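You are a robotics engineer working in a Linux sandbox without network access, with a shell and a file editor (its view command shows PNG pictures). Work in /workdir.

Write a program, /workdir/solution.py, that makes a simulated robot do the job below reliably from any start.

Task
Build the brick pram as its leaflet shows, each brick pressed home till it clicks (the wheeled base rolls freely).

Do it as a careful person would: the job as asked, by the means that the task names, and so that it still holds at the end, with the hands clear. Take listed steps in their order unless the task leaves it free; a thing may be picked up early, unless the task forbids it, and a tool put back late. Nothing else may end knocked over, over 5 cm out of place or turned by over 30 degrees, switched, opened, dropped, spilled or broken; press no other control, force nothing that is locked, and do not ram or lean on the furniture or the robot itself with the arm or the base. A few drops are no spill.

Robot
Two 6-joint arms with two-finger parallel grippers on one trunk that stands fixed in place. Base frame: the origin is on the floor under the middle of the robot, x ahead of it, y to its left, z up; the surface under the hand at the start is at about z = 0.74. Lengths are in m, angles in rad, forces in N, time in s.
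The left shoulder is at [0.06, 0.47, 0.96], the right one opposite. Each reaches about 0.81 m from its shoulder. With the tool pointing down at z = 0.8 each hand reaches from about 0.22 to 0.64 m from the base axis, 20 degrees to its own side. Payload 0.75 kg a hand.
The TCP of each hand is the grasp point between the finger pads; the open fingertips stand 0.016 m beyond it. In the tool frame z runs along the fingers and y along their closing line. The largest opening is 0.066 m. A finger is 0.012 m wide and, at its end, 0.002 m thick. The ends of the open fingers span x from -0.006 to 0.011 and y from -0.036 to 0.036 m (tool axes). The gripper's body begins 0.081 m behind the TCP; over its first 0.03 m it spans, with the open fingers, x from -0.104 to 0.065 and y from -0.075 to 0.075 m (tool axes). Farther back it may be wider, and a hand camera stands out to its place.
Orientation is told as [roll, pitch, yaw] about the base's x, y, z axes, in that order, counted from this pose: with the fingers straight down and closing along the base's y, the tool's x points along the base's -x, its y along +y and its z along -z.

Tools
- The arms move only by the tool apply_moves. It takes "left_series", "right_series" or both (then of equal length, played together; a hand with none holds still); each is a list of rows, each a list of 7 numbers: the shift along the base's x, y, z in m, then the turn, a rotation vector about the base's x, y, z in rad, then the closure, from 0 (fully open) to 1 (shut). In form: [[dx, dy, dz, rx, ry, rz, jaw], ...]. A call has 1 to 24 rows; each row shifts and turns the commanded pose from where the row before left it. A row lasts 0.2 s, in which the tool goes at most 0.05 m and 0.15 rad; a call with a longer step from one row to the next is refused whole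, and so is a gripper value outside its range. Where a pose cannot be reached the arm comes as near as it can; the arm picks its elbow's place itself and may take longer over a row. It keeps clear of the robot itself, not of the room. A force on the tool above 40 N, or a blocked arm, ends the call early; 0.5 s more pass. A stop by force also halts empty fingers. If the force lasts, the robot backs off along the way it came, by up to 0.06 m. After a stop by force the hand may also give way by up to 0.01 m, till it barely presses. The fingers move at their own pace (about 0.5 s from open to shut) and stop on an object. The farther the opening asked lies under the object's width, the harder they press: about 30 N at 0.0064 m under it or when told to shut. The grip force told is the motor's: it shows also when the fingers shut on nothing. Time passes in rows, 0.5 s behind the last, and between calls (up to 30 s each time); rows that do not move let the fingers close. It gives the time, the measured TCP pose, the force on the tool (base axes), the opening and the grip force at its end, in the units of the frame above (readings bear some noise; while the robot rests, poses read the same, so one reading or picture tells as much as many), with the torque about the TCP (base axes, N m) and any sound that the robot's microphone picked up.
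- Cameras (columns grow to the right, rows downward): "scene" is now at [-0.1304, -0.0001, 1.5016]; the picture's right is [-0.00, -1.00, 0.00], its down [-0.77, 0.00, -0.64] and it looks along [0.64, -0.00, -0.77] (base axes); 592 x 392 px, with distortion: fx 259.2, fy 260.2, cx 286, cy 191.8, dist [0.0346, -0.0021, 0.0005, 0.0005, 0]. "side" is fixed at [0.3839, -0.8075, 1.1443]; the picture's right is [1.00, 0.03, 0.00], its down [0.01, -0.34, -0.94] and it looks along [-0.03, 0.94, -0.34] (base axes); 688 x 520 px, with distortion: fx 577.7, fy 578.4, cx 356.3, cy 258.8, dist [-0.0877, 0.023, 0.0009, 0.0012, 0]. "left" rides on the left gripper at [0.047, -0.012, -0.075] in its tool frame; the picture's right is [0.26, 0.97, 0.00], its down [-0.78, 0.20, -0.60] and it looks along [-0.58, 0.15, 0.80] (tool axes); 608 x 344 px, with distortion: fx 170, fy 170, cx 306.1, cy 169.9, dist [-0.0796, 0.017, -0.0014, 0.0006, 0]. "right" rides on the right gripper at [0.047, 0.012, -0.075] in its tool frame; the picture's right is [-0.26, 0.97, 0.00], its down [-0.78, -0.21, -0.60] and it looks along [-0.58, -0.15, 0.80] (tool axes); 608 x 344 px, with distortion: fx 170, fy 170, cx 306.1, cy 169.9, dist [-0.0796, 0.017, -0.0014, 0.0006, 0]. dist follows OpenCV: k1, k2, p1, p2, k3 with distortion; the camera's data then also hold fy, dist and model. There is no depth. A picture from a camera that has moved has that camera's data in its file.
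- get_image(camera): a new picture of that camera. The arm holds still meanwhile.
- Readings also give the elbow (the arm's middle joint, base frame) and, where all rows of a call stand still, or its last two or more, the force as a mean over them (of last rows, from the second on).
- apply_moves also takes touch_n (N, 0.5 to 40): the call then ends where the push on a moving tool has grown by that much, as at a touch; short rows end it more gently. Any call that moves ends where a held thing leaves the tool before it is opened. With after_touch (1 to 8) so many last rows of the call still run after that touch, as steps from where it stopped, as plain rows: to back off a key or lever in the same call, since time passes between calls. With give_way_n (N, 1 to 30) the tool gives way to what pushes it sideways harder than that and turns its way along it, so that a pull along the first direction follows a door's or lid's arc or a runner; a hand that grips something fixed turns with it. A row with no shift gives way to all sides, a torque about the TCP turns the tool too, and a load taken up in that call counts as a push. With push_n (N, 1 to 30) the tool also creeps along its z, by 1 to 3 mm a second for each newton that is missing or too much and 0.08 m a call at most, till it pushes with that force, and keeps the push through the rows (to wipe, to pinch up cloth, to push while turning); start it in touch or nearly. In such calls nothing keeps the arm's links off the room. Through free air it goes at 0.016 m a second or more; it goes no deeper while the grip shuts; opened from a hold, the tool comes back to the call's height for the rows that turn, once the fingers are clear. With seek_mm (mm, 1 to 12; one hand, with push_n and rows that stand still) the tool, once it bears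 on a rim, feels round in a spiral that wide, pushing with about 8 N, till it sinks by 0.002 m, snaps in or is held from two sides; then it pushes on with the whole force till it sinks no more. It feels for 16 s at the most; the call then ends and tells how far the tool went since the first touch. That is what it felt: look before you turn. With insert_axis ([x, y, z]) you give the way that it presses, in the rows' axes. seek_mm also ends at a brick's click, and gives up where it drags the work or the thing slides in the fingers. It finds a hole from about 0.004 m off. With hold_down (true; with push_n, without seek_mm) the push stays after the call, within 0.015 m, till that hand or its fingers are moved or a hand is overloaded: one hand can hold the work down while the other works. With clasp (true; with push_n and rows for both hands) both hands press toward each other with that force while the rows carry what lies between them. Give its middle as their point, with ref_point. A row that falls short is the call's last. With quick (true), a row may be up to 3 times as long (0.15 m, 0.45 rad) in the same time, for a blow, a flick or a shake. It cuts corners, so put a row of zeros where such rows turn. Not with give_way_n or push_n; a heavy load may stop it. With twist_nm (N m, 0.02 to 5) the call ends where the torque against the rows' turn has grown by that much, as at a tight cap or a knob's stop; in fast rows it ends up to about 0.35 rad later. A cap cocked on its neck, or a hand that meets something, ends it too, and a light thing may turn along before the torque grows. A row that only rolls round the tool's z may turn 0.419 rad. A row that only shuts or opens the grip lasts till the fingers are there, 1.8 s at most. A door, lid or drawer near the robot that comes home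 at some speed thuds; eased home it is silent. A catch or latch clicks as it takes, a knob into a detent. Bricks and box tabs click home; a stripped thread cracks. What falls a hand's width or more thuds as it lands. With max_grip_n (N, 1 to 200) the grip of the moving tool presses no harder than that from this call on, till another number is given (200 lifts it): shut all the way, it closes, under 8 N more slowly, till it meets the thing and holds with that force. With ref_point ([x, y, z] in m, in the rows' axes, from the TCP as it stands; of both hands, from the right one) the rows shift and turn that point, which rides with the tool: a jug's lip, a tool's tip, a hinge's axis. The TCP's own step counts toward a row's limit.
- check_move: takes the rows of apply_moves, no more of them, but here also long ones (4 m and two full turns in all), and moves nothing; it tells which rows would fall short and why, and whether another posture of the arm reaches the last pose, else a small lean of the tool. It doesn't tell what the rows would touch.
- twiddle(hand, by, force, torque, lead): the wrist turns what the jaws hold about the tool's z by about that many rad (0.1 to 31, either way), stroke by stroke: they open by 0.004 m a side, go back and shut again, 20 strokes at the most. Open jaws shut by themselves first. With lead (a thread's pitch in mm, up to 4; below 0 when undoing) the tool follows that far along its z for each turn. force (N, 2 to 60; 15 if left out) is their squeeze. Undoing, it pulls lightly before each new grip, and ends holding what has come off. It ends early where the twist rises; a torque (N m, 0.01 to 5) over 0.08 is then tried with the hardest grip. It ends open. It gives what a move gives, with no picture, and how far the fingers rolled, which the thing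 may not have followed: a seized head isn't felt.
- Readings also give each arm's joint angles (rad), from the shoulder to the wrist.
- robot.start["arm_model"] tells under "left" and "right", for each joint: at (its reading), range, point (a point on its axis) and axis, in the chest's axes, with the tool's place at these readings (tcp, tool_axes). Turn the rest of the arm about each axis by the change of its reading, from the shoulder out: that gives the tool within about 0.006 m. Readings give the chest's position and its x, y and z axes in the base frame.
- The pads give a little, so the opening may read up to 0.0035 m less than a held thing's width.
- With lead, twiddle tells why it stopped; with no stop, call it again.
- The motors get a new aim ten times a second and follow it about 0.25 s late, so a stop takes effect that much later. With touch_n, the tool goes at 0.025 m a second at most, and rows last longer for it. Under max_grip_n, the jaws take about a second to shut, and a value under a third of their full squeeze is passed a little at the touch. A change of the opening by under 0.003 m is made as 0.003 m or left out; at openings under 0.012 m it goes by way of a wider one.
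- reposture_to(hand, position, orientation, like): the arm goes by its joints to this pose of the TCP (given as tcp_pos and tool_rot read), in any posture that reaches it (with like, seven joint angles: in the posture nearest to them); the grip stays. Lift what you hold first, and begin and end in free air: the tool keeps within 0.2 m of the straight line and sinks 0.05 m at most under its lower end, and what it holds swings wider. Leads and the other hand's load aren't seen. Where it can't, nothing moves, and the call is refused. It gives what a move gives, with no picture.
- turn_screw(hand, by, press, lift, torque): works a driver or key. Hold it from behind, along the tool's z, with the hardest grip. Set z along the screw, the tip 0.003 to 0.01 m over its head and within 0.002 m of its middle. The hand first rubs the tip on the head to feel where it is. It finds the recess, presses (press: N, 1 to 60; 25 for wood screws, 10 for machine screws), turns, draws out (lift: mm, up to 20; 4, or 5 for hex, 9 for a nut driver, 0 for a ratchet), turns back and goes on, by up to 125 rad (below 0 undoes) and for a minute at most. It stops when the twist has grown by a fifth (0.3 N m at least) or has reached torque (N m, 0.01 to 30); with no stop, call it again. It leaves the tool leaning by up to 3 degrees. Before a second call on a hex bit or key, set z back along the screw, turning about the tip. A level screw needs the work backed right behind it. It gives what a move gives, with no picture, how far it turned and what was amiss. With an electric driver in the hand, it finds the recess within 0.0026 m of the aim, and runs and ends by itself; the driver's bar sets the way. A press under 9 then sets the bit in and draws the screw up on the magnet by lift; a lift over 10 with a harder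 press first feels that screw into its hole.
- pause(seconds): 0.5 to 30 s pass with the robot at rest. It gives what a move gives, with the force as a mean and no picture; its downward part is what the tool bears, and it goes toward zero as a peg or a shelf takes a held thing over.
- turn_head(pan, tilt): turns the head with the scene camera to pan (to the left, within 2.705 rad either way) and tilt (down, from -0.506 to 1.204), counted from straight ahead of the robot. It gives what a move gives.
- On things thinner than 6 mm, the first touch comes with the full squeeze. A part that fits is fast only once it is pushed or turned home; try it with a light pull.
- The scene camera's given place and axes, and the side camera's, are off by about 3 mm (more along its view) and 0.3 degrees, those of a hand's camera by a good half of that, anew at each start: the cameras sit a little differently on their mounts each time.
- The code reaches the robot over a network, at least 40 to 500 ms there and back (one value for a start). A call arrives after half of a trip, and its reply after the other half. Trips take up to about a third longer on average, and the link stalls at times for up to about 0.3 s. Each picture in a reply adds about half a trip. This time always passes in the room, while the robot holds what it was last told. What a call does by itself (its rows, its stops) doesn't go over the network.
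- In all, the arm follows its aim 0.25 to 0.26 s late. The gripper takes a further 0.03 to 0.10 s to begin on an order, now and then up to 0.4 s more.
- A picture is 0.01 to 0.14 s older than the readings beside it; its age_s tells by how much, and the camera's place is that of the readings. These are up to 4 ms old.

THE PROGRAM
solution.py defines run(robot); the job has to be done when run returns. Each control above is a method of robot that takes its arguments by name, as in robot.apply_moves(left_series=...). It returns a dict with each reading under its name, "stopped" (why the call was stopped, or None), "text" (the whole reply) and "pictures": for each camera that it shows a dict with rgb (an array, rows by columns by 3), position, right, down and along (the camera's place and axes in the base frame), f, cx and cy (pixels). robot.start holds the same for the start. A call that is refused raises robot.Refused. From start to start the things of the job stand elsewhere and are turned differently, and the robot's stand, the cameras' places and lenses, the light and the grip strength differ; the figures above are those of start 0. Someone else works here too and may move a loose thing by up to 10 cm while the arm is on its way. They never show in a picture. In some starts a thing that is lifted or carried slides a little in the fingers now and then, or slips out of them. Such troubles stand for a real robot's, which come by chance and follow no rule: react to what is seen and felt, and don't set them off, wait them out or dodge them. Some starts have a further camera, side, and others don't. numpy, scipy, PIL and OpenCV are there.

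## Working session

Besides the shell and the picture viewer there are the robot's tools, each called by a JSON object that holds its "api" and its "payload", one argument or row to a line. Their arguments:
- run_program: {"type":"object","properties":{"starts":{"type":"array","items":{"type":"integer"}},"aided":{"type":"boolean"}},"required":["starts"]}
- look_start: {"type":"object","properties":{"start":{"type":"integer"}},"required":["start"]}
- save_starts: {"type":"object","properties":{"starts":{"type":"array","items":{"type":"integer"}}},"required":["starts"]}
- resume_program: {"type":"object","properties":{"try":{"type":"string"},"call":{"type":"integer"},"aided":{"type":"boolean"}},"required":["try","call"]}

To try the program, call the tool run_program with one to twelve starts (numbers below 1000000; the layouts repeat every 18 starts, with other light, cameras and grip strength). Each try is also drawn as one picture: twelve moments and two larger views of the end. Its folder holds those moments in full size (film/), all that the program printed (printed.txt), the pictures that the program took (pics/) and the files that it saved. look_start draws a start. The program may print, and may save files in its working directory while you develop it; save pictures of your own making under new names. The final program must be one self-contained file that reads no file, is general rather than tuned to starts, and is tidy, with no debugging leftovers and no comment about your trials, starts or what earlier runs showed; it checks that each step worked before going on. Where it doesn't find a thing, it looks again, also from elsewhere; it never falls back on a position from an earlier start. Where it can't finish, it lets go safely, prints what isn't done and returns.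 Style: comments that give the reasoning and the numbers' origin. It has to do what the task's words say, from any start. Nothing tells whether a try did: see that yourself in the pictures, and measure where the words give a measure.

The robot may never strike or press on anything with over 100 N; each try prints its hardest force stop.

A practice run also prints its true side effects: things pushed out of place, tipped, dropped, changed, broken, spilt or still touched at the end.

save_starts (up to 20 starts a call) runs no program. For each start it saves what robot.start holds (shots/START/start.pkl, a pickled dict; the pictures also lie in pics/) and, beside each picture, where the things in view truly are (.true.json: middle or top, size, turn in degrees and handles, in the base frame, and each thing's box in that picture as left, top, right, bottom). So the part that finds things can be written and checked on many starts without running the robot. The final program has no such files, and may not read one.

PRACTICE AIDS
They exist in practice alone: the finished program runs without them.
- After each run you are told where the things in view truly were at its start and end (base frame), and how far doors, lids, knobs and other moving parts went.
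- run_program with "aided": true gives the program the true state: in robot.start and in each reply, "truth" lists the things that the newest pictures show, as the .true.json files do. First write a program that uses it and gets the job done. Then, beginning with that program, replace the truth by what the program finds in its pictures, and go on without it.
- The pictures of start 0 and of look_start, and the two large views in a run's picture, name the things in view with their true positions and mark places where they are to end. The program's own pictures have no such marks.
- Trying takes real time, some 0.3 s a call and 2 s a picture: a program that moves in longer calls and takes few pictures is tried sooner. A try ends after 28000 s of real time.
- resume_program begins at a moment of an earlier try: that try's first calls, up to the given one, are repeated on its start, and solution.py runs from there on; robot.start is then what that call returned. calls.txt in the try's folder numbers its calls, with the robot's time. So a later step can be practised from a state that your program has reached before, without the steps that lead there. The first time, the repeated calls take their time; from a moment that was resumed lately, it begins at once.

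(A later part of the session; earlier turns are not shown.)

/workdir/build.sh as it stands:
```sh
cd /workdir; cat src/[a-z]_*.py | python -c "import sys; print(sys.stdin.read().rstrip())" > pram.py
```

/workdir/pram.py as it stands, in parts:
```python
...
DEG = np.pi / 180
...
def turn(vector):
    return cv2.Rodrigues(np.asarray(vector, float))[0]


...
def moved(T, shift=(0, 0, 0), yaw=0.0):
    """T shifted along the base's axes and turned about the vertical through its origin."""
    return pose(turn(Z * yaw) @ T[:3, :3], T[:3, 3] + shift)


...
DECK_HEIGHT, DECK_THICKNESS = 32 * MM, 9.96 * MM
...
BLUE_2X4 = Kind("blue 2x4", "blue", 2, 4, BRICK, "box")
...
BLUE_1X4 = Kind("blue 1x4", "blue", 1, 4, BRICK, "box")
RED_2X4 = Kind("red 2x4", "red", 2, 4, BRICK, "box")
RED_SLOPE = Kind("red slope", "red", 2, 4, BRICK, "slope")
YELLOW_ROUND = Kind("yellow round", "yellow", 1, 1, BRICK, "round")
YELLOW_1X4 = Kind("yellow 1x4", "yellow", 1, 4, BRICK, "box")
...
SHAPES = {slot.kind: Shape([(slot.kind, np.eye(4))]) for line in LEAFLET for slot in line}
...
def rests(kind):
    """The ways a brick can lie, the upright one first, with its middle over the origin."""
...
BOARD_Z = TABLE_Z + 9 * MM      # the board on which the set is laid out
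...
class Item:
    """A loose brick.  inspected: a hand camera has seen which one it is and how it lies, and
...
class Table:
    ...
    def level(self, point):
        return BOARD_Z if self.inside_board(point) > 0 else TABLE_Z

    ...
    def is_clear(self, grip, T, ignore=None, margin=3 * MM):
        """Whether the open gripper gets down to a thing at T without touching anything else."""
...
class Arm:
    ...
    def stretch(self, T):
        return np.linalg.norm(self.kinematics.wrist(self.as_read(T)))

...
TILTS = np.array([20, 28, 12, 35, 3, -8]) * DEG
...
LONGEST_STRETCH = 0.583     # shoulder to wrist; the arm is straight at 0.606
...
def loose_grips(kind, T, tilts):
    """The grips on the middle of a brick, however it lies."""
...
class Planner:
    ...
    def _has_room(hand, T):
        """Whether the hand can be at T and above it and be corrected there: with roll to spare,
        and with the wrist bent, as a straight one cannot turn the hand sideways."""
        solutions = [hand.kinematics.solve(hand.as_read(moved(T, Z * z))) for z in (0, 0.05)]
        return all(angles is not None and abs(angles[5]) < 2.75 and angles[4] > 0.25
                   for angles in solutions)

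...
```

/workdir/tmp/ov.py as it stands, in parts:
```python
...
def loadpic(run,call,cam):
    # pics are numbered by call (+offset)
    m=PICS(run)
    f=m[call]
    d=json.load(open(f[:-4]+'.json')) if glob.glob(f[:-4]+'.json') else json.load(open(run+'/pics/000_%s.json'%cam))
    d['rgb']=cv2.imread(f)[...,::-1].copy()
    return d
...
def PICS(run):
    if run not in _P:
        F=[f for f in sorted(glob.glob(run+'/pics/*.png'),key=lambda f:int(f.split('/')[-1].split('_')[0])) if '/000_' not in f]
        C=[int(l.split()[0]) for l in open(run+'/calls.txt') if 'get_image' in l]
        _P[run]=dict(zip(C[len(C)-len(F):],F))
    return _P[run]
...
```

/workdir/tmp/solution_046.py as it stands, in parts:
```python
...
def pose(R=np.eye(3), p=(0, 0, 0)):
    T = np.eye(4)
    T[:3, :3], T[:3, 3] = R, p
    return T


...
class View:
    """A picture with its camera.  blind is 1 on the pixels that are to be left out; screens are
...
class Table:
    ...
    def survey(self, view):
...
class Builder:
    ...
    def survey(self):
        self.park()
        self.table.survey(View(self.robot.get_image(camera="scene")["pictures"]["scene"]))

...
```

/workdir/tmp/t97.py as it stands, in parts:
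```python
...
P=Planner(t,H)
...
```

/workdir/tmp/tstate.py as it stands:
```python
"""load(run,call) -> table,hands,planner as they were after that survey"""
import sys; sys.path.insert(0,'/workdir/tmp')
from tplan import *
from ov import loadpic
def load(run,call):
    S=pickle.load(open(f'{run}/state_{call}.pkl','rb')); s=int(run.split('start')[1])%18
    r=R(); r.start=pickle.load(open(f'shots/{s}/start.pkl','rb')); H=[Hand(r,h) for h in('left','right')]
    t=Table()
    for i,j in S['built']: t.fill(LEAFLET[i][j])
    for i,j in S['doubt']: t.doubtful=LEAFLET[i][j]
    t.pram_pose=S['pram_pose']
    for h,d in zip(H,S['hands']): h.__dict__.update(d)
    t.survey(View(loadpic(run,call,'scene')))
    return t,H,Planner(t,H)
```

```bash
cd /workdir; cp tmp/solution_046.py tmp/old046.py; cat > tmp/tcmp.py <<'E'
import sys,time; sys.path.insert(0,'/workdir/tmp')
from ov import *
from builtins import print
import old046 as old, pram as new
np.set_printoptions(precision=3,suppress=True)
for run in sorted(glob.glob('runs/04[4-6]_start*'))[int(sys.argv[1])::2]:
    m=PICS(run); sc=[c for c in sorted(m) if 'scene' in m[c]]; out=[]
    s=int(run.split('start')[1])%18
    tr=[x['centre'] for cam in ('scene','side','left','right') if glob.glob(f'shots/{s}/pics/000_{cam}.true.json') for x in json.load(open(f'shots/{s}/pics/000_{cam}.true.json'))['things'] if 'black' in x['name']][:1]
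    for mod in (old,new):
        t=mod.Table(); t.survey(mod.View(loadpic(run,sc[0],'scene')))
        p=[i.pose[:2,3] for i in t.items if i.kind.colour=='dark']
        out.append('%3.0f'%(np.linalg.norm(p[0]-tr[0][:2])*1e3) if p else ' --')
    print(run[5:],*out,end=' | ',flush=True)
E
python3 tmp/tcmp.py 0 > tmp/o0.txt 2>&1 & python3 tmp/tcmp.py 1 > tmp/o1.txt 2>&1; wait; cat tmp/o0.txt tmp/o1.txt
```

```text
044_start55  11  11 | 044_start59   7   7 | 044_start61   9   9 | 044_start64   8   8 | 044_start68  10  10 | 045_start72   2   2 | 045_start74   6   6 | 045_start76   5   5 | 045_start78   8   8 | 045_start81   4   4 | 046_start80 274   6 | 046_start84   7   7 | 046_start86   5   5 | 046_start88   3   3 | 046_start90   5   5 | 046_start94   4   4 | 044_start56   3   3 | 044_start60   8   8 | 044_start63   7   7 | 044_start65   8   8 | 044_start69   2   2 | 045_start73   4   4 | 045_start75   4   4 | 045_start77   3   3 | 045_start79   3   3 | 045_start83   2   2 | 046_start82   4   4 | 046_start85   4   4 | 046_start87   2   2 | 046_start89   3   3 | 046_start91   5   5 | 046_start97   6   6 | 
```

```bash
cd /workdir; cat > tmp/tgrid.py <<'E'
import sys,time; sys.path.insert(0,'/workdir/tmp')
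from t97 import t,H,P
from pram import *
from builtins import print
t.items=[]; t.pram_pose=pose(p=(0.375,0.0,BOARD_Z+DECK_HEIGHT))
for kind,rest in [(k,0) for k in SHAPES if k not in (BLUE_2X4,RED_2X4,BLUE_1X4)]+[(YELLOW_ROUND,1),(YELLOW_1X4,1),(RED_SLOPE,1)]:
    row=[]
    for x in (0.22,0.24,0.255,0.27,0.285):
        bad=[]
        for y in (-0.47,-0.3,-0.15,0.0):
            for yaw in range(0,180,30):
                it=Item(kind,pose(turn(Z*yaw*DEG),(x,y,t.level((x,y))))@rests(kind)[rest],True); t.items=[it]
                ok=any(t.is_clear(g,it.pose,it) and H[1].stretch(moved(it.pose@g.tool,Z*0.015))<LONGEST_STRETCH and P._has_room(H[1],it.pose@g.tool) for g in loose_grips(kind,it.pose,TILTS))
                if not ok: bad.append((y,yaw))
        row.append('%.3f: %d %s'%(x,len(bad),sorted({b[1] for b in bad}) if bad else ''))
    print(kind.name,rest,' | '.join(row),flush=True)
E
python3 tmp/tgrid.py | tail -n +4; python3 - <<'E'
import json,glob
import numpy as np
for s in range(18):
    T={}
    for cam in('scene','left','right','side'):
        for f in glob.glob(f'/workdir/shots/{s}/pics/000_{cam}.true.json'):
            for x in json.load(open(f))['things']: T[(x['name'],tuple(x['centre']))]=x
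    b=[x for x in T.values() if any(k in x['name'] for k in('brick','plate','slope'))]
    m=min(b,key=lambda x:x['centre'][0]); sl=[x for x in b if 'slope' in x['name']][0]
    print(s,'min x',m['centre'][0],'slope',sl['centre'][:2],sl['yaw'],'yaws',sorted({round(x['yaw']/10)*10 for x in b}),end='\n')
E
```

```text
 [ 0.528  0.301]] [ 0.37  -0.009  0.781]
[('yellow 1x4', array([0.264, 0.094, 0.749])), ('yellow round', array([ 0.26 , -0.479,  0.74 ])), ('black 1x4 plate', array([0.266, 0.194, 0.749]))]
[array([0.06, 0.47, 0.96]), array([ 0.06, -0.47,  0.96])]
white 2x4 0 0.220: 6 [0, 30, 60, 90, 120, 150] | 0.240: 0  | 0.255: 0  | 0.270: 4 [30, 60, 120, 150] | 0.285: 4 [30, 60, 120, 150]
pink 2x2 plate 0 0.220: 8 [0, 30, 60, 90, 120, 150] | 0.240: 4 [30, 60, 120, 150] | 0.255: 4 [30, 60, 120, 150] | 0.270: 4 [30, 60, 120, 150] | 0.285: 4 [30, 60, 120, 150]
white 2x2 0 0.220: 6 [0, 30, 60, 90, 120, 150] | 0.240: 0  | 0.255: 0  | 0.270: 4 [30, 60, 120, 150] | 0.285: 4 [30, 60, 120, 150]
red slope 0 0.220: 15 [0, 30, 60, 90, 120, 150] | 0.240: 7 [60, 90, 120] | 0.255: 6 [60, 90, 120] | 0.270: 5 [30, 60, 90, 120, 150] | 0.285: 5 [30, 60, 90, 120, 150]
yellow round 0 0.220: 6 [0, 30, 60, 90, 120, 150] | 0.240: 0  | 0.255: 0  | 0.270: 0  | 0.285: 0 
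yellow 1x4 0 0.220: 6 [0, 30, 60, 90, 120, 150] | 0.240: 0  | 0.255: 0  | 0.270: 4 [30, 60, 120, 150] | 0.285: 4 [30, 60, 120, 150]
black 1x4 plate 0 0.220: 8 [0, 30, 60, 90, 120, 150] | 0.240: 4 [30, 60, 120, 150] | 0.255: 4 [30, 60, 120, 150] | 0.270: 4 [30, 60, 120, 150] | 0.285: 4 [30, 60, 120, 150]
yellow round 1 0.220: 8 [0, 30, 60, 90, 120, 150] | 0.240: 0  | 0.255: 4 [30, 60, 120, 150] | 0.270: 4 [30, 60, 120, 150] | 0.285: 4 [30, 60, 120, 150]
yellow 1x4 1 0.220: 8 [0, 30, 60, 90, 120, 150] | 0.240: 0  | 0.255: 4 [30, 60, 120, 150] | 0.270: 4 [30, 60, 120, 150] | 0.285: 4 [30, 60, 120, 150]
red slope 1 0.220: 14 [30, 60, 90, 120, 150] | 0.240: 7 [60, 90, 120] | 0.255: 6 [60, 90, 120] | 0.270: 5 [30, 60, 90, 120, 150] | 0.285: 5 [30, 60, 90, 120, 150]
0 min x 0.269 slope [0.338, -0.15] 3.0 yaws [-90, 0, 90, 100, 120, 140]
1 min x 0.314 slope [0.378, -0.2] 2.0 yaws [-90, 0, 90, 150]
2 min x 0.365 slope [0.428, -0.151] 2.0 yaws [-140, -90, -80, 0, 40, 90]
3 min x 0.319 slope [0.378, -0.201] 2.0 yaws [-90, -30, 0, 50, 90]
4 min x 0.315 slope [0.378, -0.201] 2.0 yaws [-180, -160, -90, 0, 90]
5 min x 0.361 slope [0.421, -0.218] 2.0 yaws [-110, -90, -80, 0, 90]
6 min x 0.356 slope [0.422, -0.104] 1.0 yaws [-150, -90, 0, 80, 90, 100, 150]
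7 min x 0.266 slope [0.328, -0.251] 2.0 yaws [-90, -80, -30, 0, 90]
8 min x 0.269 slope [0.328, -0.251] 2.0 yaws [-100, -90, 0, 90, 130]
9 min x 0.41 slope [0.478, -0.151] 2.0 yaws [-90, -50, 0, 80, 90, 140]
10 min x 0.36 slope [0.428, -0.201] 2.0 yaws [-140, -90, -30, 0, 80, 90]
11 min x 0.419 slope [0.478, -0.201] 2.0 yaws [-90, 0, 90, 110, 120]
12 min x 0.369 slope [0.428, -0.151] 2.0 yaws [-150, -90, 0, 90, 160]
13 min x 0.319 slope [0.378, -0.301] 2.0 yaws [-90, 0, 80, 90]
14 min x 0.368 slope [0.43, -0.199] 2.0 yaws [-170, -90, 0, 20, 90, 150]
15 min x 0.308 slope [0.371, -0.119] 2.0 yaws [-90, -50, -10, 0, 90, 130]
16 min x 0.319 slope [0.378, -0.101] 2.0 yaws [-90, -70, 0, 90, 170]
17 min x 0.275 slope [0.345, -0.103] 3.0 yaws [-140, -90, -20, 0, 40, 90, 100]
```

```bash
cd /workdir; sh build.sh; diff tmp/solution_046.py pram.py; awk 'length>100' pram.py; python3 -m pyflakes pram.py 2>&1 | head
```

```text
801c801,803
<         top = np.vstack([self._patch(view, "table", 0.15), self._patch(view, "board")])
---
>         board, off_board = self._patch(view, "board"), np.ones_like(view.blind)
>         fill_hull(off_board, board, 0)
>         top = np.vstack([self._patch(view, "table", 0.15), board])
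814a817,820
>                 # The table looks dark in the board's shade, so it counts only if the board shows
>                 # less than the 40 pixels of half a plate.
>                 if (view.colours[colour] * (taken + off_board == 0)).sum() > 40:
>                     taken += off_board
1351,1352c1357,1358
<     corner on the rim of its stud.  A long one bears the fingertip on two studs, 1.5 mm toward the
<     hood: while the pram is tipped, a push on its middle would lever it over backward."""
---
>     corner on the rim of its stud.  A long one bears the fingertip on two studs, and if it is tall,
>     1.5 mm toward the hood: while the pram is tipped, a push on its middle would lever it over."""
1354,1355c1360,1361
<     handle = slot.pose[:3, 3] + Z * (slot.kind.height + STUD_HEIGHT) \
<         - X * ((STUD_RADIUS + STUD_BORE) / 2 if single else 1.5 * MM)
---
>     aside = (STUD_RADIUS + STUD_BORE) / 2 if single else 1.5 * MM * (slot.kind.height == BRICK)
>     handle = slot.pose[:3, 3] + Z * (slot.kind.height + STUD_HEIGHT) - X * aside
1395,1397c1401,1403
<         axes = [(same[:3, 0], 2 * ROUND_RADIUS) for same in symmetries(kind)[:6]]
<         if not up[2]:
<             axes, reach = [(np.cross(up, Z), 2 * ROUND_RADIUS)], ROUND_RADIUS
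---
>         sides = [same[:3, 0] for same in symmetries(kind)[:6]] if up[2] else [np.cross(up, Z)]
>         axes = [(side, 2 * ROUND_RADIUS) for side in sides] + axes[2:]
>         reach = reach if up[2] else ROUND_RADIUS
1772c1778,1779
<         farther aside, where gloss does not wash it out.  Gives its pose."""
---
>         farther aside, where gloss does not wash it out.  Black studs are so faint that a plate
>         counts as fallen only if it looks so from all sides.  Gives its pose."""
1774a1782
>         fit = None
1780,1781c1788,1789
<                            (4 if self.level else 7) * DEG)
<             if fit:
---
>                            (4 if self.level else 7) * DEG) or fit
>             if fit and (item.kind.colour != "dark" or fit[1][2, 2] > 0.9):
1783c1791
<         else:
---
>         if not fit:
2161a2170,2171
>     LEVEL = 8 * DEG     # a brick that is home may be seen to lean by half of this
> 
2186,2187c2196,2197
<             """The bricks beneath have like edges, so it must lie clear of them, and the pram must
<             look more like one with it."""
---
>             """The bricks beneath and its twin have like edges, so it must lie clear of them, and
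>             the pram must look more like one with it."""
2189c2199,2201
<             if place[2] < -2 * MM and np.linalg.norm(place[:2]) < PITCH / 2:
---
>             middle = apply(inverse(self.pose) @ brick, np.array([Z * kind.height / 2]))
>             if place[2] < -2 * MM and np.linalg.norm(place[:2]) < PITCH / 2 \
>                     or table.pram.distance(middle)[0] < 0:
2211,2212c2223,2226
<         """The handle leans as a whole, and a push sets it straight."""
<         return brick is not None and brick[2, 2] > np.cos(8 * DEG) \
---
>         """Whether a push would take it home.  The handle may lean as a whole, and its plate may
>         be cocked on the studs, by 14 degrees at most."""
>         lean = 14 * DEG if self.slot.kind == BLACK_PLATE else self.LEVEL
>         return brick is not None and brick[2, 2] > np.cos(lean) \
2230c2244,2246
<         if not self.in_slot(brick) or brick[2, 3] > flush:
---
>         # It is gripped again only where pushing is of no use, as a pull may undo what is beneath.
>         home = brick[2, 3] < flush and brick[2, 2] > np.cos(self.LEVEL)
>         if not self.in_slot(brick) or firm and not home:
2356a2373
>         corrections = plan.hand.lean, plan.hand.bias
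2362a2380
>             plan.hand.lean, plan.hand.bias = corrections    # a false sighting may have spoilt them
python3.13: No module named pyflakes
```

```bash
cd /workdir; cp pram.py solution.py; cp pram.py tmp/solution_047.py; cp -r src src_047; python3 -c "import solution"
```

```text
(no output)
```

{"api": "run_program", "payload": {
  "starts": [115,100,98,92,93,95,96,99,101,102,103,107]
}}

```text
start 115: the program ran to its end; ended at 1329 s after 1125 calls; force stops 0; side effects: none; picture: runs/047_start115/film.png
truly, at the start (base frame, m): dark grey wheeled base middle [0.41, -0.08, 0.767], turned 0.0 degrees; blue two-by-four brick middle [0.44, -0.328, 0.761], turned -33.0 degrees; white two-by-four brick middle [0.327, 0.142, 0.761], turned 91.0 degrees; blue two-by-four brick middle [0.391, 0.112, 0.761], turned 93.0 degrees; white two-by-two brick middle [0.393, 0.26, 0.761], turned 94.0 degrees; pink two-by-two building plate middle [0.396, 0.193, 0.754], turned 86.0 degrees; blue one-by-four brick middle [0.28, -0.394, 0.761], turned -78.0 degrees; blue one-by-four brick middle [0.269, -0.252, 0.761], turned 91.0 degrees; red two-by-four brick middle [0.396, -0.248, 0.761], turned 91.0 degrees; red two-by-four brick middle [0.33, 0.241, 0.761], turned 91.0 degrees; red two-by-four sloped brick middle [0.328, -0.251, 0.761], turned 2.0 degrees; yellow round brick middle [0.273, 0.27, 0.761], turned -91.0 degrees; yellow round brick middle [0.266, -0.486, 0.748], turned 1.0 degrees; yellow one-by-four brick middle [0.269, 0.092, 0.761], turned 90.0 degrees; black one-by-four building plate middle [0.271, 0.194, 0.754], turned -92.0 degrees; toy wheel middle [0.377, -0.04, 0.763], turned to 0.0 degrees (shut 0.0, open 360.0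)
truly, at the end (base frame, m): dark grey wheeled base middle [0.362, -0.014, 0.767], turned 1.0 degrees; blue two-by-four brick middle [0.33, -0.014, 0.793], turned -89.0 degrees; white two-by-four brick middle [0.362, -0.014, 0.793], turned -89.0 degrees; blue two-by-four brick middle [0.394, -0.013, 0.793], turned 91.0 degrees; white two-by-two brick middle [0.362, -0.014, 0.812], turned 91.0 degrees; pink two-by-two building plate middle [0.394, -0.013, 0.806], turned 91.0 degrees; blue one-by-four brick middle [0.377, 0.011, 0.812], turned -179.0 degrees; blue one-by-four brick middle [0.378, -0.037, 0.812], turned -179.0 degrees; red two-by-four brick middle [0.33, -0.014, 0.812], turned 91.0 degrees; red two-by-four brick middle [0.33, -0.014, 0.831], turned 91.0 degrees; red two-by-four sloped brick middle [0.33, -0.014, 0.85], turned -179.0 degrees; yellow round brick middle [0.401, 0.011, 0.831], turned -83.0 degrees; yellow round brick middle [0.402, -0.037, 0.831], turned -63.0 degrees; yellow one-by-four brick middle [0.402, -0.013, 0.85], turned 91.0 degrees; black one-by-four building plate middle [0.402, -0.013, 0.863], turned -89.0 degrees
truly, parts that move: toy wheel turns from 0 (shut) to 360 (open) degrees: 0 at the start, -91.9 to 39 on the way, -86.1 at the end
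Fitted the blue 2x4 of step 2.
Fitted the white 2x4 of step 2.
Fitted the blue 2x4 of step 2.
Fitted the pink 2x2 plate of step 3.
Fitted the white 2x2 of step 3.
Fitted the blue 1x4 of step 4.
Fitted the blue 1x4 of step 4.
Fitted the red 2x4 of step 5.
Fitted the red 2x4 of step 6.
Fitted the red slope of step 7.
Setback at the yellow round of step 8: from close by it is a yellow round that lies otherwise.
Fitted the yellow round of step 8.
Setback at the yellow round of step 8: from close by it is a yellow round that lies otherwise.
Setback at the yellow round of step 8: the brick does not go onto its studs.
Fitted the yellow round of step 8.
Fitted the yellow round of step 8.
Fitted the yellow 1x4 of step 9.
Fitted the black 1x4 plate of step 10.
The pram is built.

start 100: the program ran to its end; ended at 1823 s after 1153 calls; force stops 1, the hardest at 40 N; side effects: none; picture: runs/047_start100/film.png
truly, at the start (base frame, m): dark grey wheeled base middle [0.51, -0.03, 0.767], turned 0.0 degrees; blue two-by-four brick middle [0.434, -0.444, 0.752], turned -138.0 degrees; white two-by-four brick middle [0.427, 0.192, 0.761], turned 91.0 degrees; blue two-by-four brick middle [0.491, 0.162, 0.761], turned 93.0 degrees; white two-by-two brick middle [0.493, 0.31, 0.761], turned 94.0 degrees; pink two-by-two building plate middle [0.496, 0.243, 0.754], turned 86.0 degrees; blue one-by-four brick middle [0.36, -0.442, 0.756], turned 81.0 degrees; blue one-by-four brick middle [0.369, -0.202, 0.761], turned 91.0 degrees; red two-by-four brick middle [0.496, -0.198, 0.761], turned 91.0 degrees; red two-by-four brick middle [0.43, 0.291, 0.761], turned 91.0 degrees; red two-by-four sloped brick middle [0.428, -0.201, 0.761], turned 2.0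 degrees; yellow round brick middle [0.373, 0.32, 0.761], turned -91.0 degrees; yellow round brick middle [0.475, -0.267, 0.761], turned -32.0 degrees; yellow one-by-four brick middle [0.369, 0.142, 0.761], turned 90.0 degrees; black one-by-four building plate middle [0.371, 0.244, 0.754], turned -92.0 degrees; toy wheel middle [0.477, 0.01, 0.763], turned to 0.0 degrees (shut 0.0, open 360.0)
truly, at the end (base frame, m): dark grey wheeled base middle [0.409, -0.003, 0.767], turned -3.0 degrees; blue two-by-four brick middle [0.377, -0.001, 0.793], turned -93.0 degrees; white two-by-four brick middle [0.409, -0.003, 0.793], turned 87.0 degrees; blue two-by-four brick middle [0.441, -0.004, 0.793], turned 87.0 degrees; white two-by-two brick middle [0.409, -0.003, 0.812], turned 87.0 degrees; pink two-by-two building plate middle [0.441, -0.004, 0.806], turned 87.0 degrees; blue one-by-four brick middle [0.426, 0.02, 0.812], turned -3.0 degrees; blue one-by-four brick middle [0.423, -0.027, 0.812], turned 177.0 degrees; red two-by-four brick middle [0.377, -0.001, 0.812], turned 87.0 degrees; red two-by-four brick middle [0.377, -0.001, 0.831], turned 87.0 degrees; red two-by-four sloped brick middle [0.377, -0.001, 0.85], turned 177.0 degrees; yellow round brick middle [0.45, 0.019, 0.831], turned -63.0 degrees; yellow round brick middle [0.447, -0.029, 0.831], turned -42.0 degrees; yellow one-by-four brick middle [0.449, -0.005, 0.85], turned 87.0 degrees; black one-by-four building plate middle [0.449, -0.005, 0.863], turned -93.0 degrees
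truly, parts that move: toy wheel turns from 0 (shut) to 360 (open) degrees: 0 at the start, -156.2 to 61.4 on the way, -136.1 at the end
Fitted the blue 2x4 of step 2.
Fitted the white 2x4 of step 2.
Fitted the blue 2x4 of step 2.
Fitted the pink 2x2 plate of step 3.
Fitted the white 2x2 of step 3.
Fitted the blue 1x4 of step 4.
Fitted the blue 1x4 of step 4.
Fitted the red 2x4 of step 5.
Fitted the red 2x4 of step 6.
Fitted the red slope of step 7.
Fitted the yellow round of step 8.
Fitted the yellow round of step 8.
Fitted the yellow 1x4 of step 9.
Fitted the black 1x4 plate of step 10.
The pram is built.

start 98: the program ran to its end; ended at 1452 s after 1235 calls; force stops 1, the hardest at 40 N; side effects: none; picture: runs/047_start98/film.png
truly, at the start (base frame, m): dark grey wheeled base middle [0.41, -0.08, 0.767], turned 0.0 degrees; blue two-by-four brick middle [0.33, -0.459, 0.761], turned 132.0 degrees; white two-by-four brick middle [0.327, 0.142, 0.761], turned 91.0 degrees; blue two-by-four brick middle [0.391, 0.112, 0.761], turned 93.0 degrees; white two-by-two brick middle [0.393, 0.26, 0.761], turned 94.0 degrees; pink two-by-two building plate middle [0.396, 0.193, 0.754], turned 86.0 degrees; blue one-by-four brick middle [0.27, -0.348, 0.761], turned 87.0 degrees; blue one-by-four brick middle [0.269, -0.252, 0.761], turned 91.0 degrees; red two-by-four brick middle [0.396, -0.248, 0.761], turned 91.0 degrees; red two-by-four brick middle [0.33, 0.241, 0.761], turned 91.0 degrees; red two-by-four sloped brick middle [0.328, -0.251, 0.761], turned 2.0 degrees; yellow round brick middle [0.273, 0.27, 0.761], turned -91.0 degrees; yellow round brick middle [0.336, -0.317, 0.761], turned -96.0 degrees; yellow one-by-four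 brick middle [0.269, 0.092, 0.761], turned 90.0 degrees; black one-by-four building plate middle [0.271, 0.194, 0.754], turned -92.0 degrees; toy wheel middle [0.377, -0.04, 0.763], turned to 0.0 degrees (shut 0.0, open 360.0)
truly, at the end (base frame, m): dark grey wheeled base middle [0.404, -0.005, 0.767], turned -9.0 degrees; blue two-by-four brick middle [0.373, 0.0, 0.793], turned -99.0 degrees; white two-by-four brick middle [0.404, -0.005, 0.793], turned -99.0 degrees; blue two-by-four brick middle [0.436, -0.01, 0.793], turned 81.0 degrees; white two-by-two brick middle [0.404, -0.005, 0.812], turned 81.0 degrees; pink two-by-two building plate middle [0.436, -0.01, 0.805], turned 81.0 degrees; blue one-by-four brick middle [0.424, 0.016, 0.812], turned -9.0 degrees; blue one-by-four brick middle [0.416, -0.031, 0.812], turned 171.0 degrees; red two-by-four brick middle [0.373, 0.0, 0.831], turned 81.0 degrees; red two-by-four brick middle [0.373, 0.0, 0.812], turned 81.0 degrees; red two-by-four sloped brick middle [0.373, 0.0, 0.85], turned 171.0 degrees; yellow round brick middle [0.448, 0.013, 0.831], turned -83.0 degrees; yellow round brick middle [0.44, -0.035, 0.831], turned -92.0 degrees; yellow one-by-four brick middle [0.444, -0.011, 0.85], turned 81.0 degrees; black one-by-four building plate middle [0.444, -0.011, 0.863], turned -99.0 degrees
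truly, parts that move: toy wheel turns from 0 (shut) to 360 (open) degrees: 0 at the start, -121.4 to 159.8 on the way, 68.8 at the end
Fitted the blue 2x4 of step 2.
Fitted the white 2x4 of step 2.
Fitted the blue 2x4 of step 2.
Fitted the pink 2x2 plate of step 3.
Fitted the white 2x2 of step 3.
Fitted the blue 1x4 of step 4.
Fitted the blue 1x4 of step 4.
Fitted the red 2x4 of step 5.
Fitted the red 2x4 of step 6.
Fitted the red slope of step 7.
Fitted the yellow round of step 8.
Fitted the yellow round of step 8.
Fitted the yellow 1x4 of step 9.
Setback at the black 1x4 plate of step 10: the pram has rolled away.
Setback at the black 1x4 plate of step 10: the right arm does not reach there.
Fitted the black 1x4 plate of step 10.
The pram is built.

start 92: the program ran to its end; ended at 2019 s after 1271 calls; force stops 0; side effects: none; picture: runs/047_start92/film.png
truly, at the start (base frame, m): dark grey wheeled base middle [0.51, 0.02, 0.767], turned 0.0 degrees; blue two-by-four brick middle [0.447, -0.36, 0.761], turned -143.0 degrees; white two-by-four brick middle [0.427, 0.242, 0.761], turned 91.0 degrees; blue two-by-four brick middle [0.491, 0.212, 0.761], turned 93.0 degrees; white two-by-two brick middle [0.493, 0.36, 0.761], turned 94.0 degrees; pink two-by-two building plate middle [0.496, 0.293, 0.754], turned 86.0 degrees; blue one-by-four brick middle [0.365, -0.273, 0.761], turned -79.0 degrees; blue one-by-four brick middle [0.369, -0.152, 0.761], turned 91.0 degrees; red two-by-four brick middle [0.496, -0.148, 0.761], turned 91.0 degrees; red two-by-four brick middle [0.43, 0.341, 0.761], turned 91.0 degrees; red two-by-four sloped brick middle [0.428, -0.151, 0.761], turned 2.0 degrees; yellow round brick middle [0.373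, 0.37, 0.761], turned -91.0 degrees; yellow round brick middle [0.383, -0.349, 0.761], turned 42.0 degrees; yellow one-by-four brick middle [0.369, 0.192, 0.761], turned 90.0 degrees; black one-by-four building plate middle [0.371, 0.294, 0.754], turned -92.0 degrees; toy wheel middle [0.477, 0.06, 0.763], turned to 0.0 degrees (shut 0.0, open 360.0)
truly, at the end (base frame, m): dark grey wheeled base middle [0.403, -0.007, 0.767], turned 2.0 degrees; blue two-by-four brick middle [0.371, -0.008, 0.793], turned -88.0 degrees; white two-by-four brick middle [0.403, -0.007, 0.793], turned 92.0 degrees; blue two-by-four brick middle [0.435, -0.005, 0.793], turned 92.0 degrees; white two-by-two brick middle [0.403, -0.007, 0.812], turned 92.0 degrees; pink two-by-two building plate middle [0.435, -0.005, 0.806], turned 92.0 degrees; blue one-by-four brick middle [0.418, 0.018, 0.812], turned 2.0 degrees; blue one-by-four brick middle [0.42, -0.03, 0.812], turned -178.0 degrees; red two-by-four brick middle [0.371, -0.008, 0.812], turned 92.0 degrees; red two-by-four brick middle [0.371, -0.008, 0.831], turned 92.0 degrees; red two-by-four sloped brick middle [0.371, -0.008, 0.85], turned -178.0 degrees; yellow round brick middle [0.442, 0.019, 0.831], turned -87.0 degrees; yellow round brick middle [0.444, -0.029, 0.831], turned 45.0 degrees; yellow one-by-four brick middle [0.443, -0.005, 0.85], turned 92.0 degrees; black one-by-four building plate middle [0.443, -0.005, 0.863], turned -88.0 degrees
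truly, parts that move: toy wheel turns from 0 (shut) to 360 (open) degrees: 0 at the start, -398.9 to 327.6 on the way, 172.2 at the end
Fitted the blue 2x4 of step 2.
Fitted the white 2x4 of step 2.
Fitted the blue 2x4 of step 2.
Fitted the pink 2x2 plate of step 3.
Fitted the white 2x2 of step 3.
Fitted the blue 1x4 of step 4.
Fitted the blue 1x4 of step 4.
Fitted the red 2x4 of step 5.
Fitted the red 2x4 of step 6.
Setback at the red slope of step 7: it is not where it was.
Fitted the red slope of step 7.
Fitted the yellow round of step 8.
Setback at the yellow round of step 8: it is no longer where it was.
Fitted the yellow round of step 8.
Fitted the yellow 1x4 of step 9.
Setback at the black 1x4 plate of step 10: the pram has rolled away.
Fitted the black 1x4 plate of step 10.
The pram is built.

start 93: the program ran to its end; ended at 1406 s after 1002 calls; force stops 0; side effects: none; picture: runs/047_start93/film.png
truly, at the start (base frame, m): dark grey wheeled base middle [0.46, -0.03, 0.767], turned 0.0 degrees; blue two-by-four brick middle [0.395, -0.309, 0.761], turned -29.0 degrees; white two-by-four brick middle [0.377, 0.192, 0.761], turned 91.0 degrees; blue two-by-four brick middle [0.441, 0.162, 0.761], turned 93.0 degrees; white two-by-two brick middle [0.443, 0.31, 0.761], turned 94.0 degrees; pink two-by-two building plate middle [0.446, 0.243, 0.754], turned 86.0 degrees; blue one-by-four brick middle [0.32, -0.298, 0.761], turned 87.0 degrees; blue one-by-four brick middle [0.319, -0.202, 0.761], turned 91.0 degrees; red two-by-four brick middle [0.446, -0.198, 0.761], turned 91.0 degrees; red two-by-four brick middle [0.38, 0.291, 0.761], turned 91.0 degrees; red two-by-four sloped brick middle [0.378, -0.201, 0.761],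 turned 2.0 degrees; yellow round brick middle [0.323, 0.32, 0.761], turned -91.0 degrees; yellow round brick middle [0.484, -0.267, 0.761], turned 50.0 degrees; yellow one-by-four brick middle [0.319, 0.142, 0.761], turned 90.0 degrees; black one-by-four building plate middle [0.321, 0.244, 0.754], turned -92.0 degrees; toy wheel middle [0.427, 0.01, 0.763], turned to 0.0 degrees (shut 0.0, open 360.0)
truly, at the end (base frame, m): dark grey wheeled base middle [0.374, -0.018, 0.767], turned -2.0 degrees; blue two-by-four brick middle [0.342, -0.017, 0.793], turned -92.0 degrees; white two-by-four brick middle [0.374, -0.018, 0.793], turned 88.0 degrees; blue two-by-four brick middle [0.406, -0.018, 0.793], turned 88.0 degrees; white two-by-two brick middle [0.374, -0.018, 0.812], turned 89.0 degrees; pink two-by-two building plate middle [0.406, -0.018, 0.805], turned 89.0 degrees; blue one-by-four brick middle [0.39, 0.006, 0.812], turned 179.0 degrees; blue one-by-four brick middle [0.389, -0.042, 0.812], turned 179.0 degrees; red two-by-four brick middle [0.342, -0.017, 0.812], turned 89.0 degrees; red two-by-four brick middle [0.342, -0.017, 0.831], turned 89.0 degrees; red two-by-four sloped brick middle [0.342, -0.017, 0.85], turned 179.0 degrees; yellow round brick middle [0.414, 0.005, 0.831], turned -89.0 degrees; yellow round brick middle [0.413, -0.043, 0.831], turned 44.0 degrees; yellow one-by-four brick middle [0.414, -0.019, 0.85], turned 88.0 degrees; black one-by-four building plate middle [0.414, -0.019, 0.863], turned -91.0 degrees
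truly, parts that move: toy wheel turns from 0 (shut) to 360 (open) degrees: 0 at the start, -89.8 to 89.8 on the way, -2.5 at the end
Fitted the blue 2x4 of step 2.
Fitted the white 2x4 of step 2.
Fitted the blue 2x4 of step 2.
Fitted the pink 2x2 plate of step 3.
Fitted the white 2x2 of step 3.
Fitted the blue 1x4 of step 4.
Fitted the blue 1x4 of step 4.
Fitted the red 2x4 of step 5.
Fitted the red 2x4 of step 6.
Fitted the red slope of step 7.
Fitted the yellow round of step 8.
Fitted the yellow round of step 8.
Fitted the yellow 1x4 of step 9.
Fitted the black 1x4 plate of step 10.
The pram is built.

start 95: the program ran to its end; ended at 1178 s after 878 calls; force stops 0; side effects: none; picture: runs/047_start95/film.png
truly, at the start (base frame, m): dark grey wheeled base middle [0.502, -0.047, 0.767], turned 0.0 degrees; blue two-by-four brick middle [0.435, -0.371, 0.761], turned -85.0 degrees; white two-by-four brick middle [0.419, 0.175, 0.761], turned 91.0 degrees; blue two-by-four brick middle [0.483, 0.145, 0.761], turned 93.0 degrees; white two-by-two brick middle [0.484, 0.293, 0.761], turned 94.0 degrees; pink two-by-two building plate middle [0.488, 0.226, 0.754], turned 86.0 degrees; blue one-by-four brick middle [0.369, -0.333, 0.761], turned -107.0 degrees; blue one-by-four brick middle [0.362, -0.219, 0.761], turned 91.0 degrees; red two-by-four brick middle [0.489, -0.215, 0.761], turned 92.0 degrees; red two-by-four brick middle [0.421, 0.274, 0.761], turned 91.0 degrees; red two-by-four sloped brick middle [0.421, -0.218, 0.761], turned 2.0 degrees; yellow round brick middle [0.364, 0.302, 0.761], turned -91.0 degrees; yellow round brick middle [0.362, -0.388, 0.761], turned 93.0 degrees; yellow one-by-four brick middle [0.361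, 0.125, 0.761], turned 91.0 degrees; black one-by-four building plate middle [0.363, 0.226, 0.754], turned -92.0 degrees; toy wheel middle [0.47, -0.087, 0.763], turned to 0.0 degrees (shut 0.0, open 360.0)
truly, at the end (base frame, m): dark grey wheeled base middle [0.388, -0.002, 0.767], turned -2.0 degrees; blue two-by-four brick middle [0.42, -0.003, 0.793], turned -91.0 degrees; white two-by-four brick middle [0.388, -0.002, 0.793], turned 88.0 degrees; blue two-by-four brick middle [0.356, -0.001, 0.793], turned 88.0 degrees; white two-by-two brick middle [0.388, -0.002, 0.812], turned 88.0 degrees; pink two-by-two building plate middle [0.42, -0.003, 0.805], turned 89.0 degrees; blue one-by-four brick middle [0.405, 0.022, 0.812], turned 178.0 degrees; blue one-by-four brick middle [0.403, -0.026, 0.812], turned 178.0 degrees; red two-by-four brick middle [0.356, -0.001, 0.812], turned 88.0 degrees; red two-by-four brick middle [0.356, -0.001, 0.831], turned 88.0 degrees; red two-by-four sloped brick middle [0.356, -0.001, 0.85], turned 178.0 degrees; yellow round brick middle [0.429, 0.021, 0.831], turned -109.0 degrees; yellow round brick middle [0.427, -0.027, 0.831], turned 102.0 degrees; yellow one-by-four brick middle [0.428, -0.003, 0.85], turned 89.0 degrees; black one-by-four building plate middle [0.428, -0.003, 0.863], turned -92.0 degrees
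truly, parts that move: toy wheel turns from 0 (shut) to 360 (open) degrees: 0 at the start, -97.1 to 53 on the way, -58.5 at the end
Setback at the blue 2x4 of step 2: it is not where it was.
Fitted the blue 2x4 of step 2.
Fitted the white 2x4 of step 2.
Fitted the blue 2x4 of step 2.
Fitted the pink 2x2 plate of step 3.
Fitted the white 2x2 of step 3.
Fitted the blue 1x4 of step 4.
Fitted the blue 1x4 of step 4.
Fitted the red 2x4 of step 5.
Fitted the red 2x4 of step 6.
Fitted the red slope of step 7.
Fitted the yellow round of step 8.
Fitted the yellow round of step 8.
Fitted the yellow 1x4 of step 9.
Fitted the black 1x4 plate of step 10.
The pram is built.

start 96: the program ran to its end; ended at 1121 s after 931 calls; force stops 0; side effects: none; picture: runs/047_start96/film.png
truly, at the start (base frame, m): dark grey wheeled base middle [0.507, 0.066, 0.767], turned -1.0 degrees; blue two-by-four brick middle [0.505, -0.243, 0.761], turned -152.0 degrees; white two-by-four brick middle [0.428, 0.289, 0.761], turned 90.0 degrees; blue two-by-four brick middle [0.491, 0.258, 0.761], turned 92.0 degrees; white two-by-two brick middle [0.496, 0.406, 0.761], turned 93.0 degrees; pink two-by-two building plate middle [0.498, 0.339, 0.754], turned 85.0 degrees; blue one-by-four brick middle [0.356, -0.29, 0.761], turned 151.0 degrees; blue one-by-four brick middle [0.362, -0.104, 0.761], turned 90.0 degrees; red two-by-four brick middle [0.49, -0.102, 0.761], turned 90.0 degrees; red two-by-four brick middle [0.432, 0.388, 0.761], turned 90.0 degrees; red two-by-four sloped brick middle [0.422, -0.104, 0.761], turned 1.0 degrees; yellow round brick middle [0.376, 0.418, 0.761], turned -92.0 degrees; yellow round brick middle [0.404, -0.165, 0.761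], turned 98.0 degrees; yellow one-by-four brick middle [0.369, 0.241, 0.761], turned 89.0 degrees; black one-by-four building plate middle [0.373, 0.342, 0.754], turned -93.0 degrees; toy wheel middle [0.475, 0.106, 0.763], turned to 0.0 degrees (shut 0.0, open 360.0)
truly, at the end (base frame, m): dark grey wheeled base middle [0.387, 0.006, 0.767], turned -2.0 degrees; blue two-by-four brick middle [0.355, 0.007, 0.793], turned -92.0 degrees; white two-by-four brick middle [0.387, 0.006, 0.793], turned -92.0 degrees; blue two-by-four brick middle [0.419, 0.005, 0.793], turned 88.0 degrees; white two-by-two brick middle [0.387, 0.006, 0.812], turned 88.0 degrees; pink two-by-two building plate middle [0.419, 0.005, 0.806], turned 88.0 degrees; blue one-by-four brick middle [0.404, 0.03, 0.812], turned 178.0 degrees; blue one-by-four brick middle [0.402, -0.018, 0.812], turned 178.0 degrees; red two-by-four brick middle [0.355, 0.007, 0.812], turned 88.0 degrees; red two-by-four brick middle [0.355, 0.007, 0.831], turned 88.0 degrees; red two-by-four sloped brick middle [0.355, 0.007, 0.85], turned 178.0 degrees; yellow round brick middle [0.428, 0.029, 0.831], turned -71.0 degrees; yellow round brick middle [0.426, -0.019, 0.831], turned 101.0 degrees; yellow one-by-four brick middle [0.427, 0.005, 0.85], turned 88.0 degrees; black one-by-four building plate middle [0.427, 0.005, 0.863], turned -92.0 degrees
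truly, parts that move: toy wheel turns from 0 (shut) to 360 (open) degrees: 0 at the start, -114.5 to 29.7 on the way, -96.7 at the end
Fitted the blue 2x4 of step 2.
Setback at the white 2x4 of step 2: it is no longer where it was.
Fitted the white 2x4 of step 2.
Fitted the blue 2x4 of step 2.
Fitted the pink 2x2 plate of step 3.
Fitted the white 2x2 of step 3.
Fitted the blue 1x4 of step 4.
Fitted the blue 1x4 of step 4.
Fitted the red 2x4 of step 5.
Fitted the red 2x4 of step 6.
Fitted the red slope of step 7.
Fitted the yellow round of step 8.
Setback at the yellow round of step 8: the brick does not go onto its studs.
Fitted the yellow round of step 8.
Fitted the yellow round of step 8.
Fitted the yellow 1x4 of step 9.
Fitted the black 1x4 plate of step 10.
The pram is built.

start 99: the program ran to its end; ended at 1292 s after 1034 calls; force stops 0; side effects: none; picture: runs/047_start99/film.png
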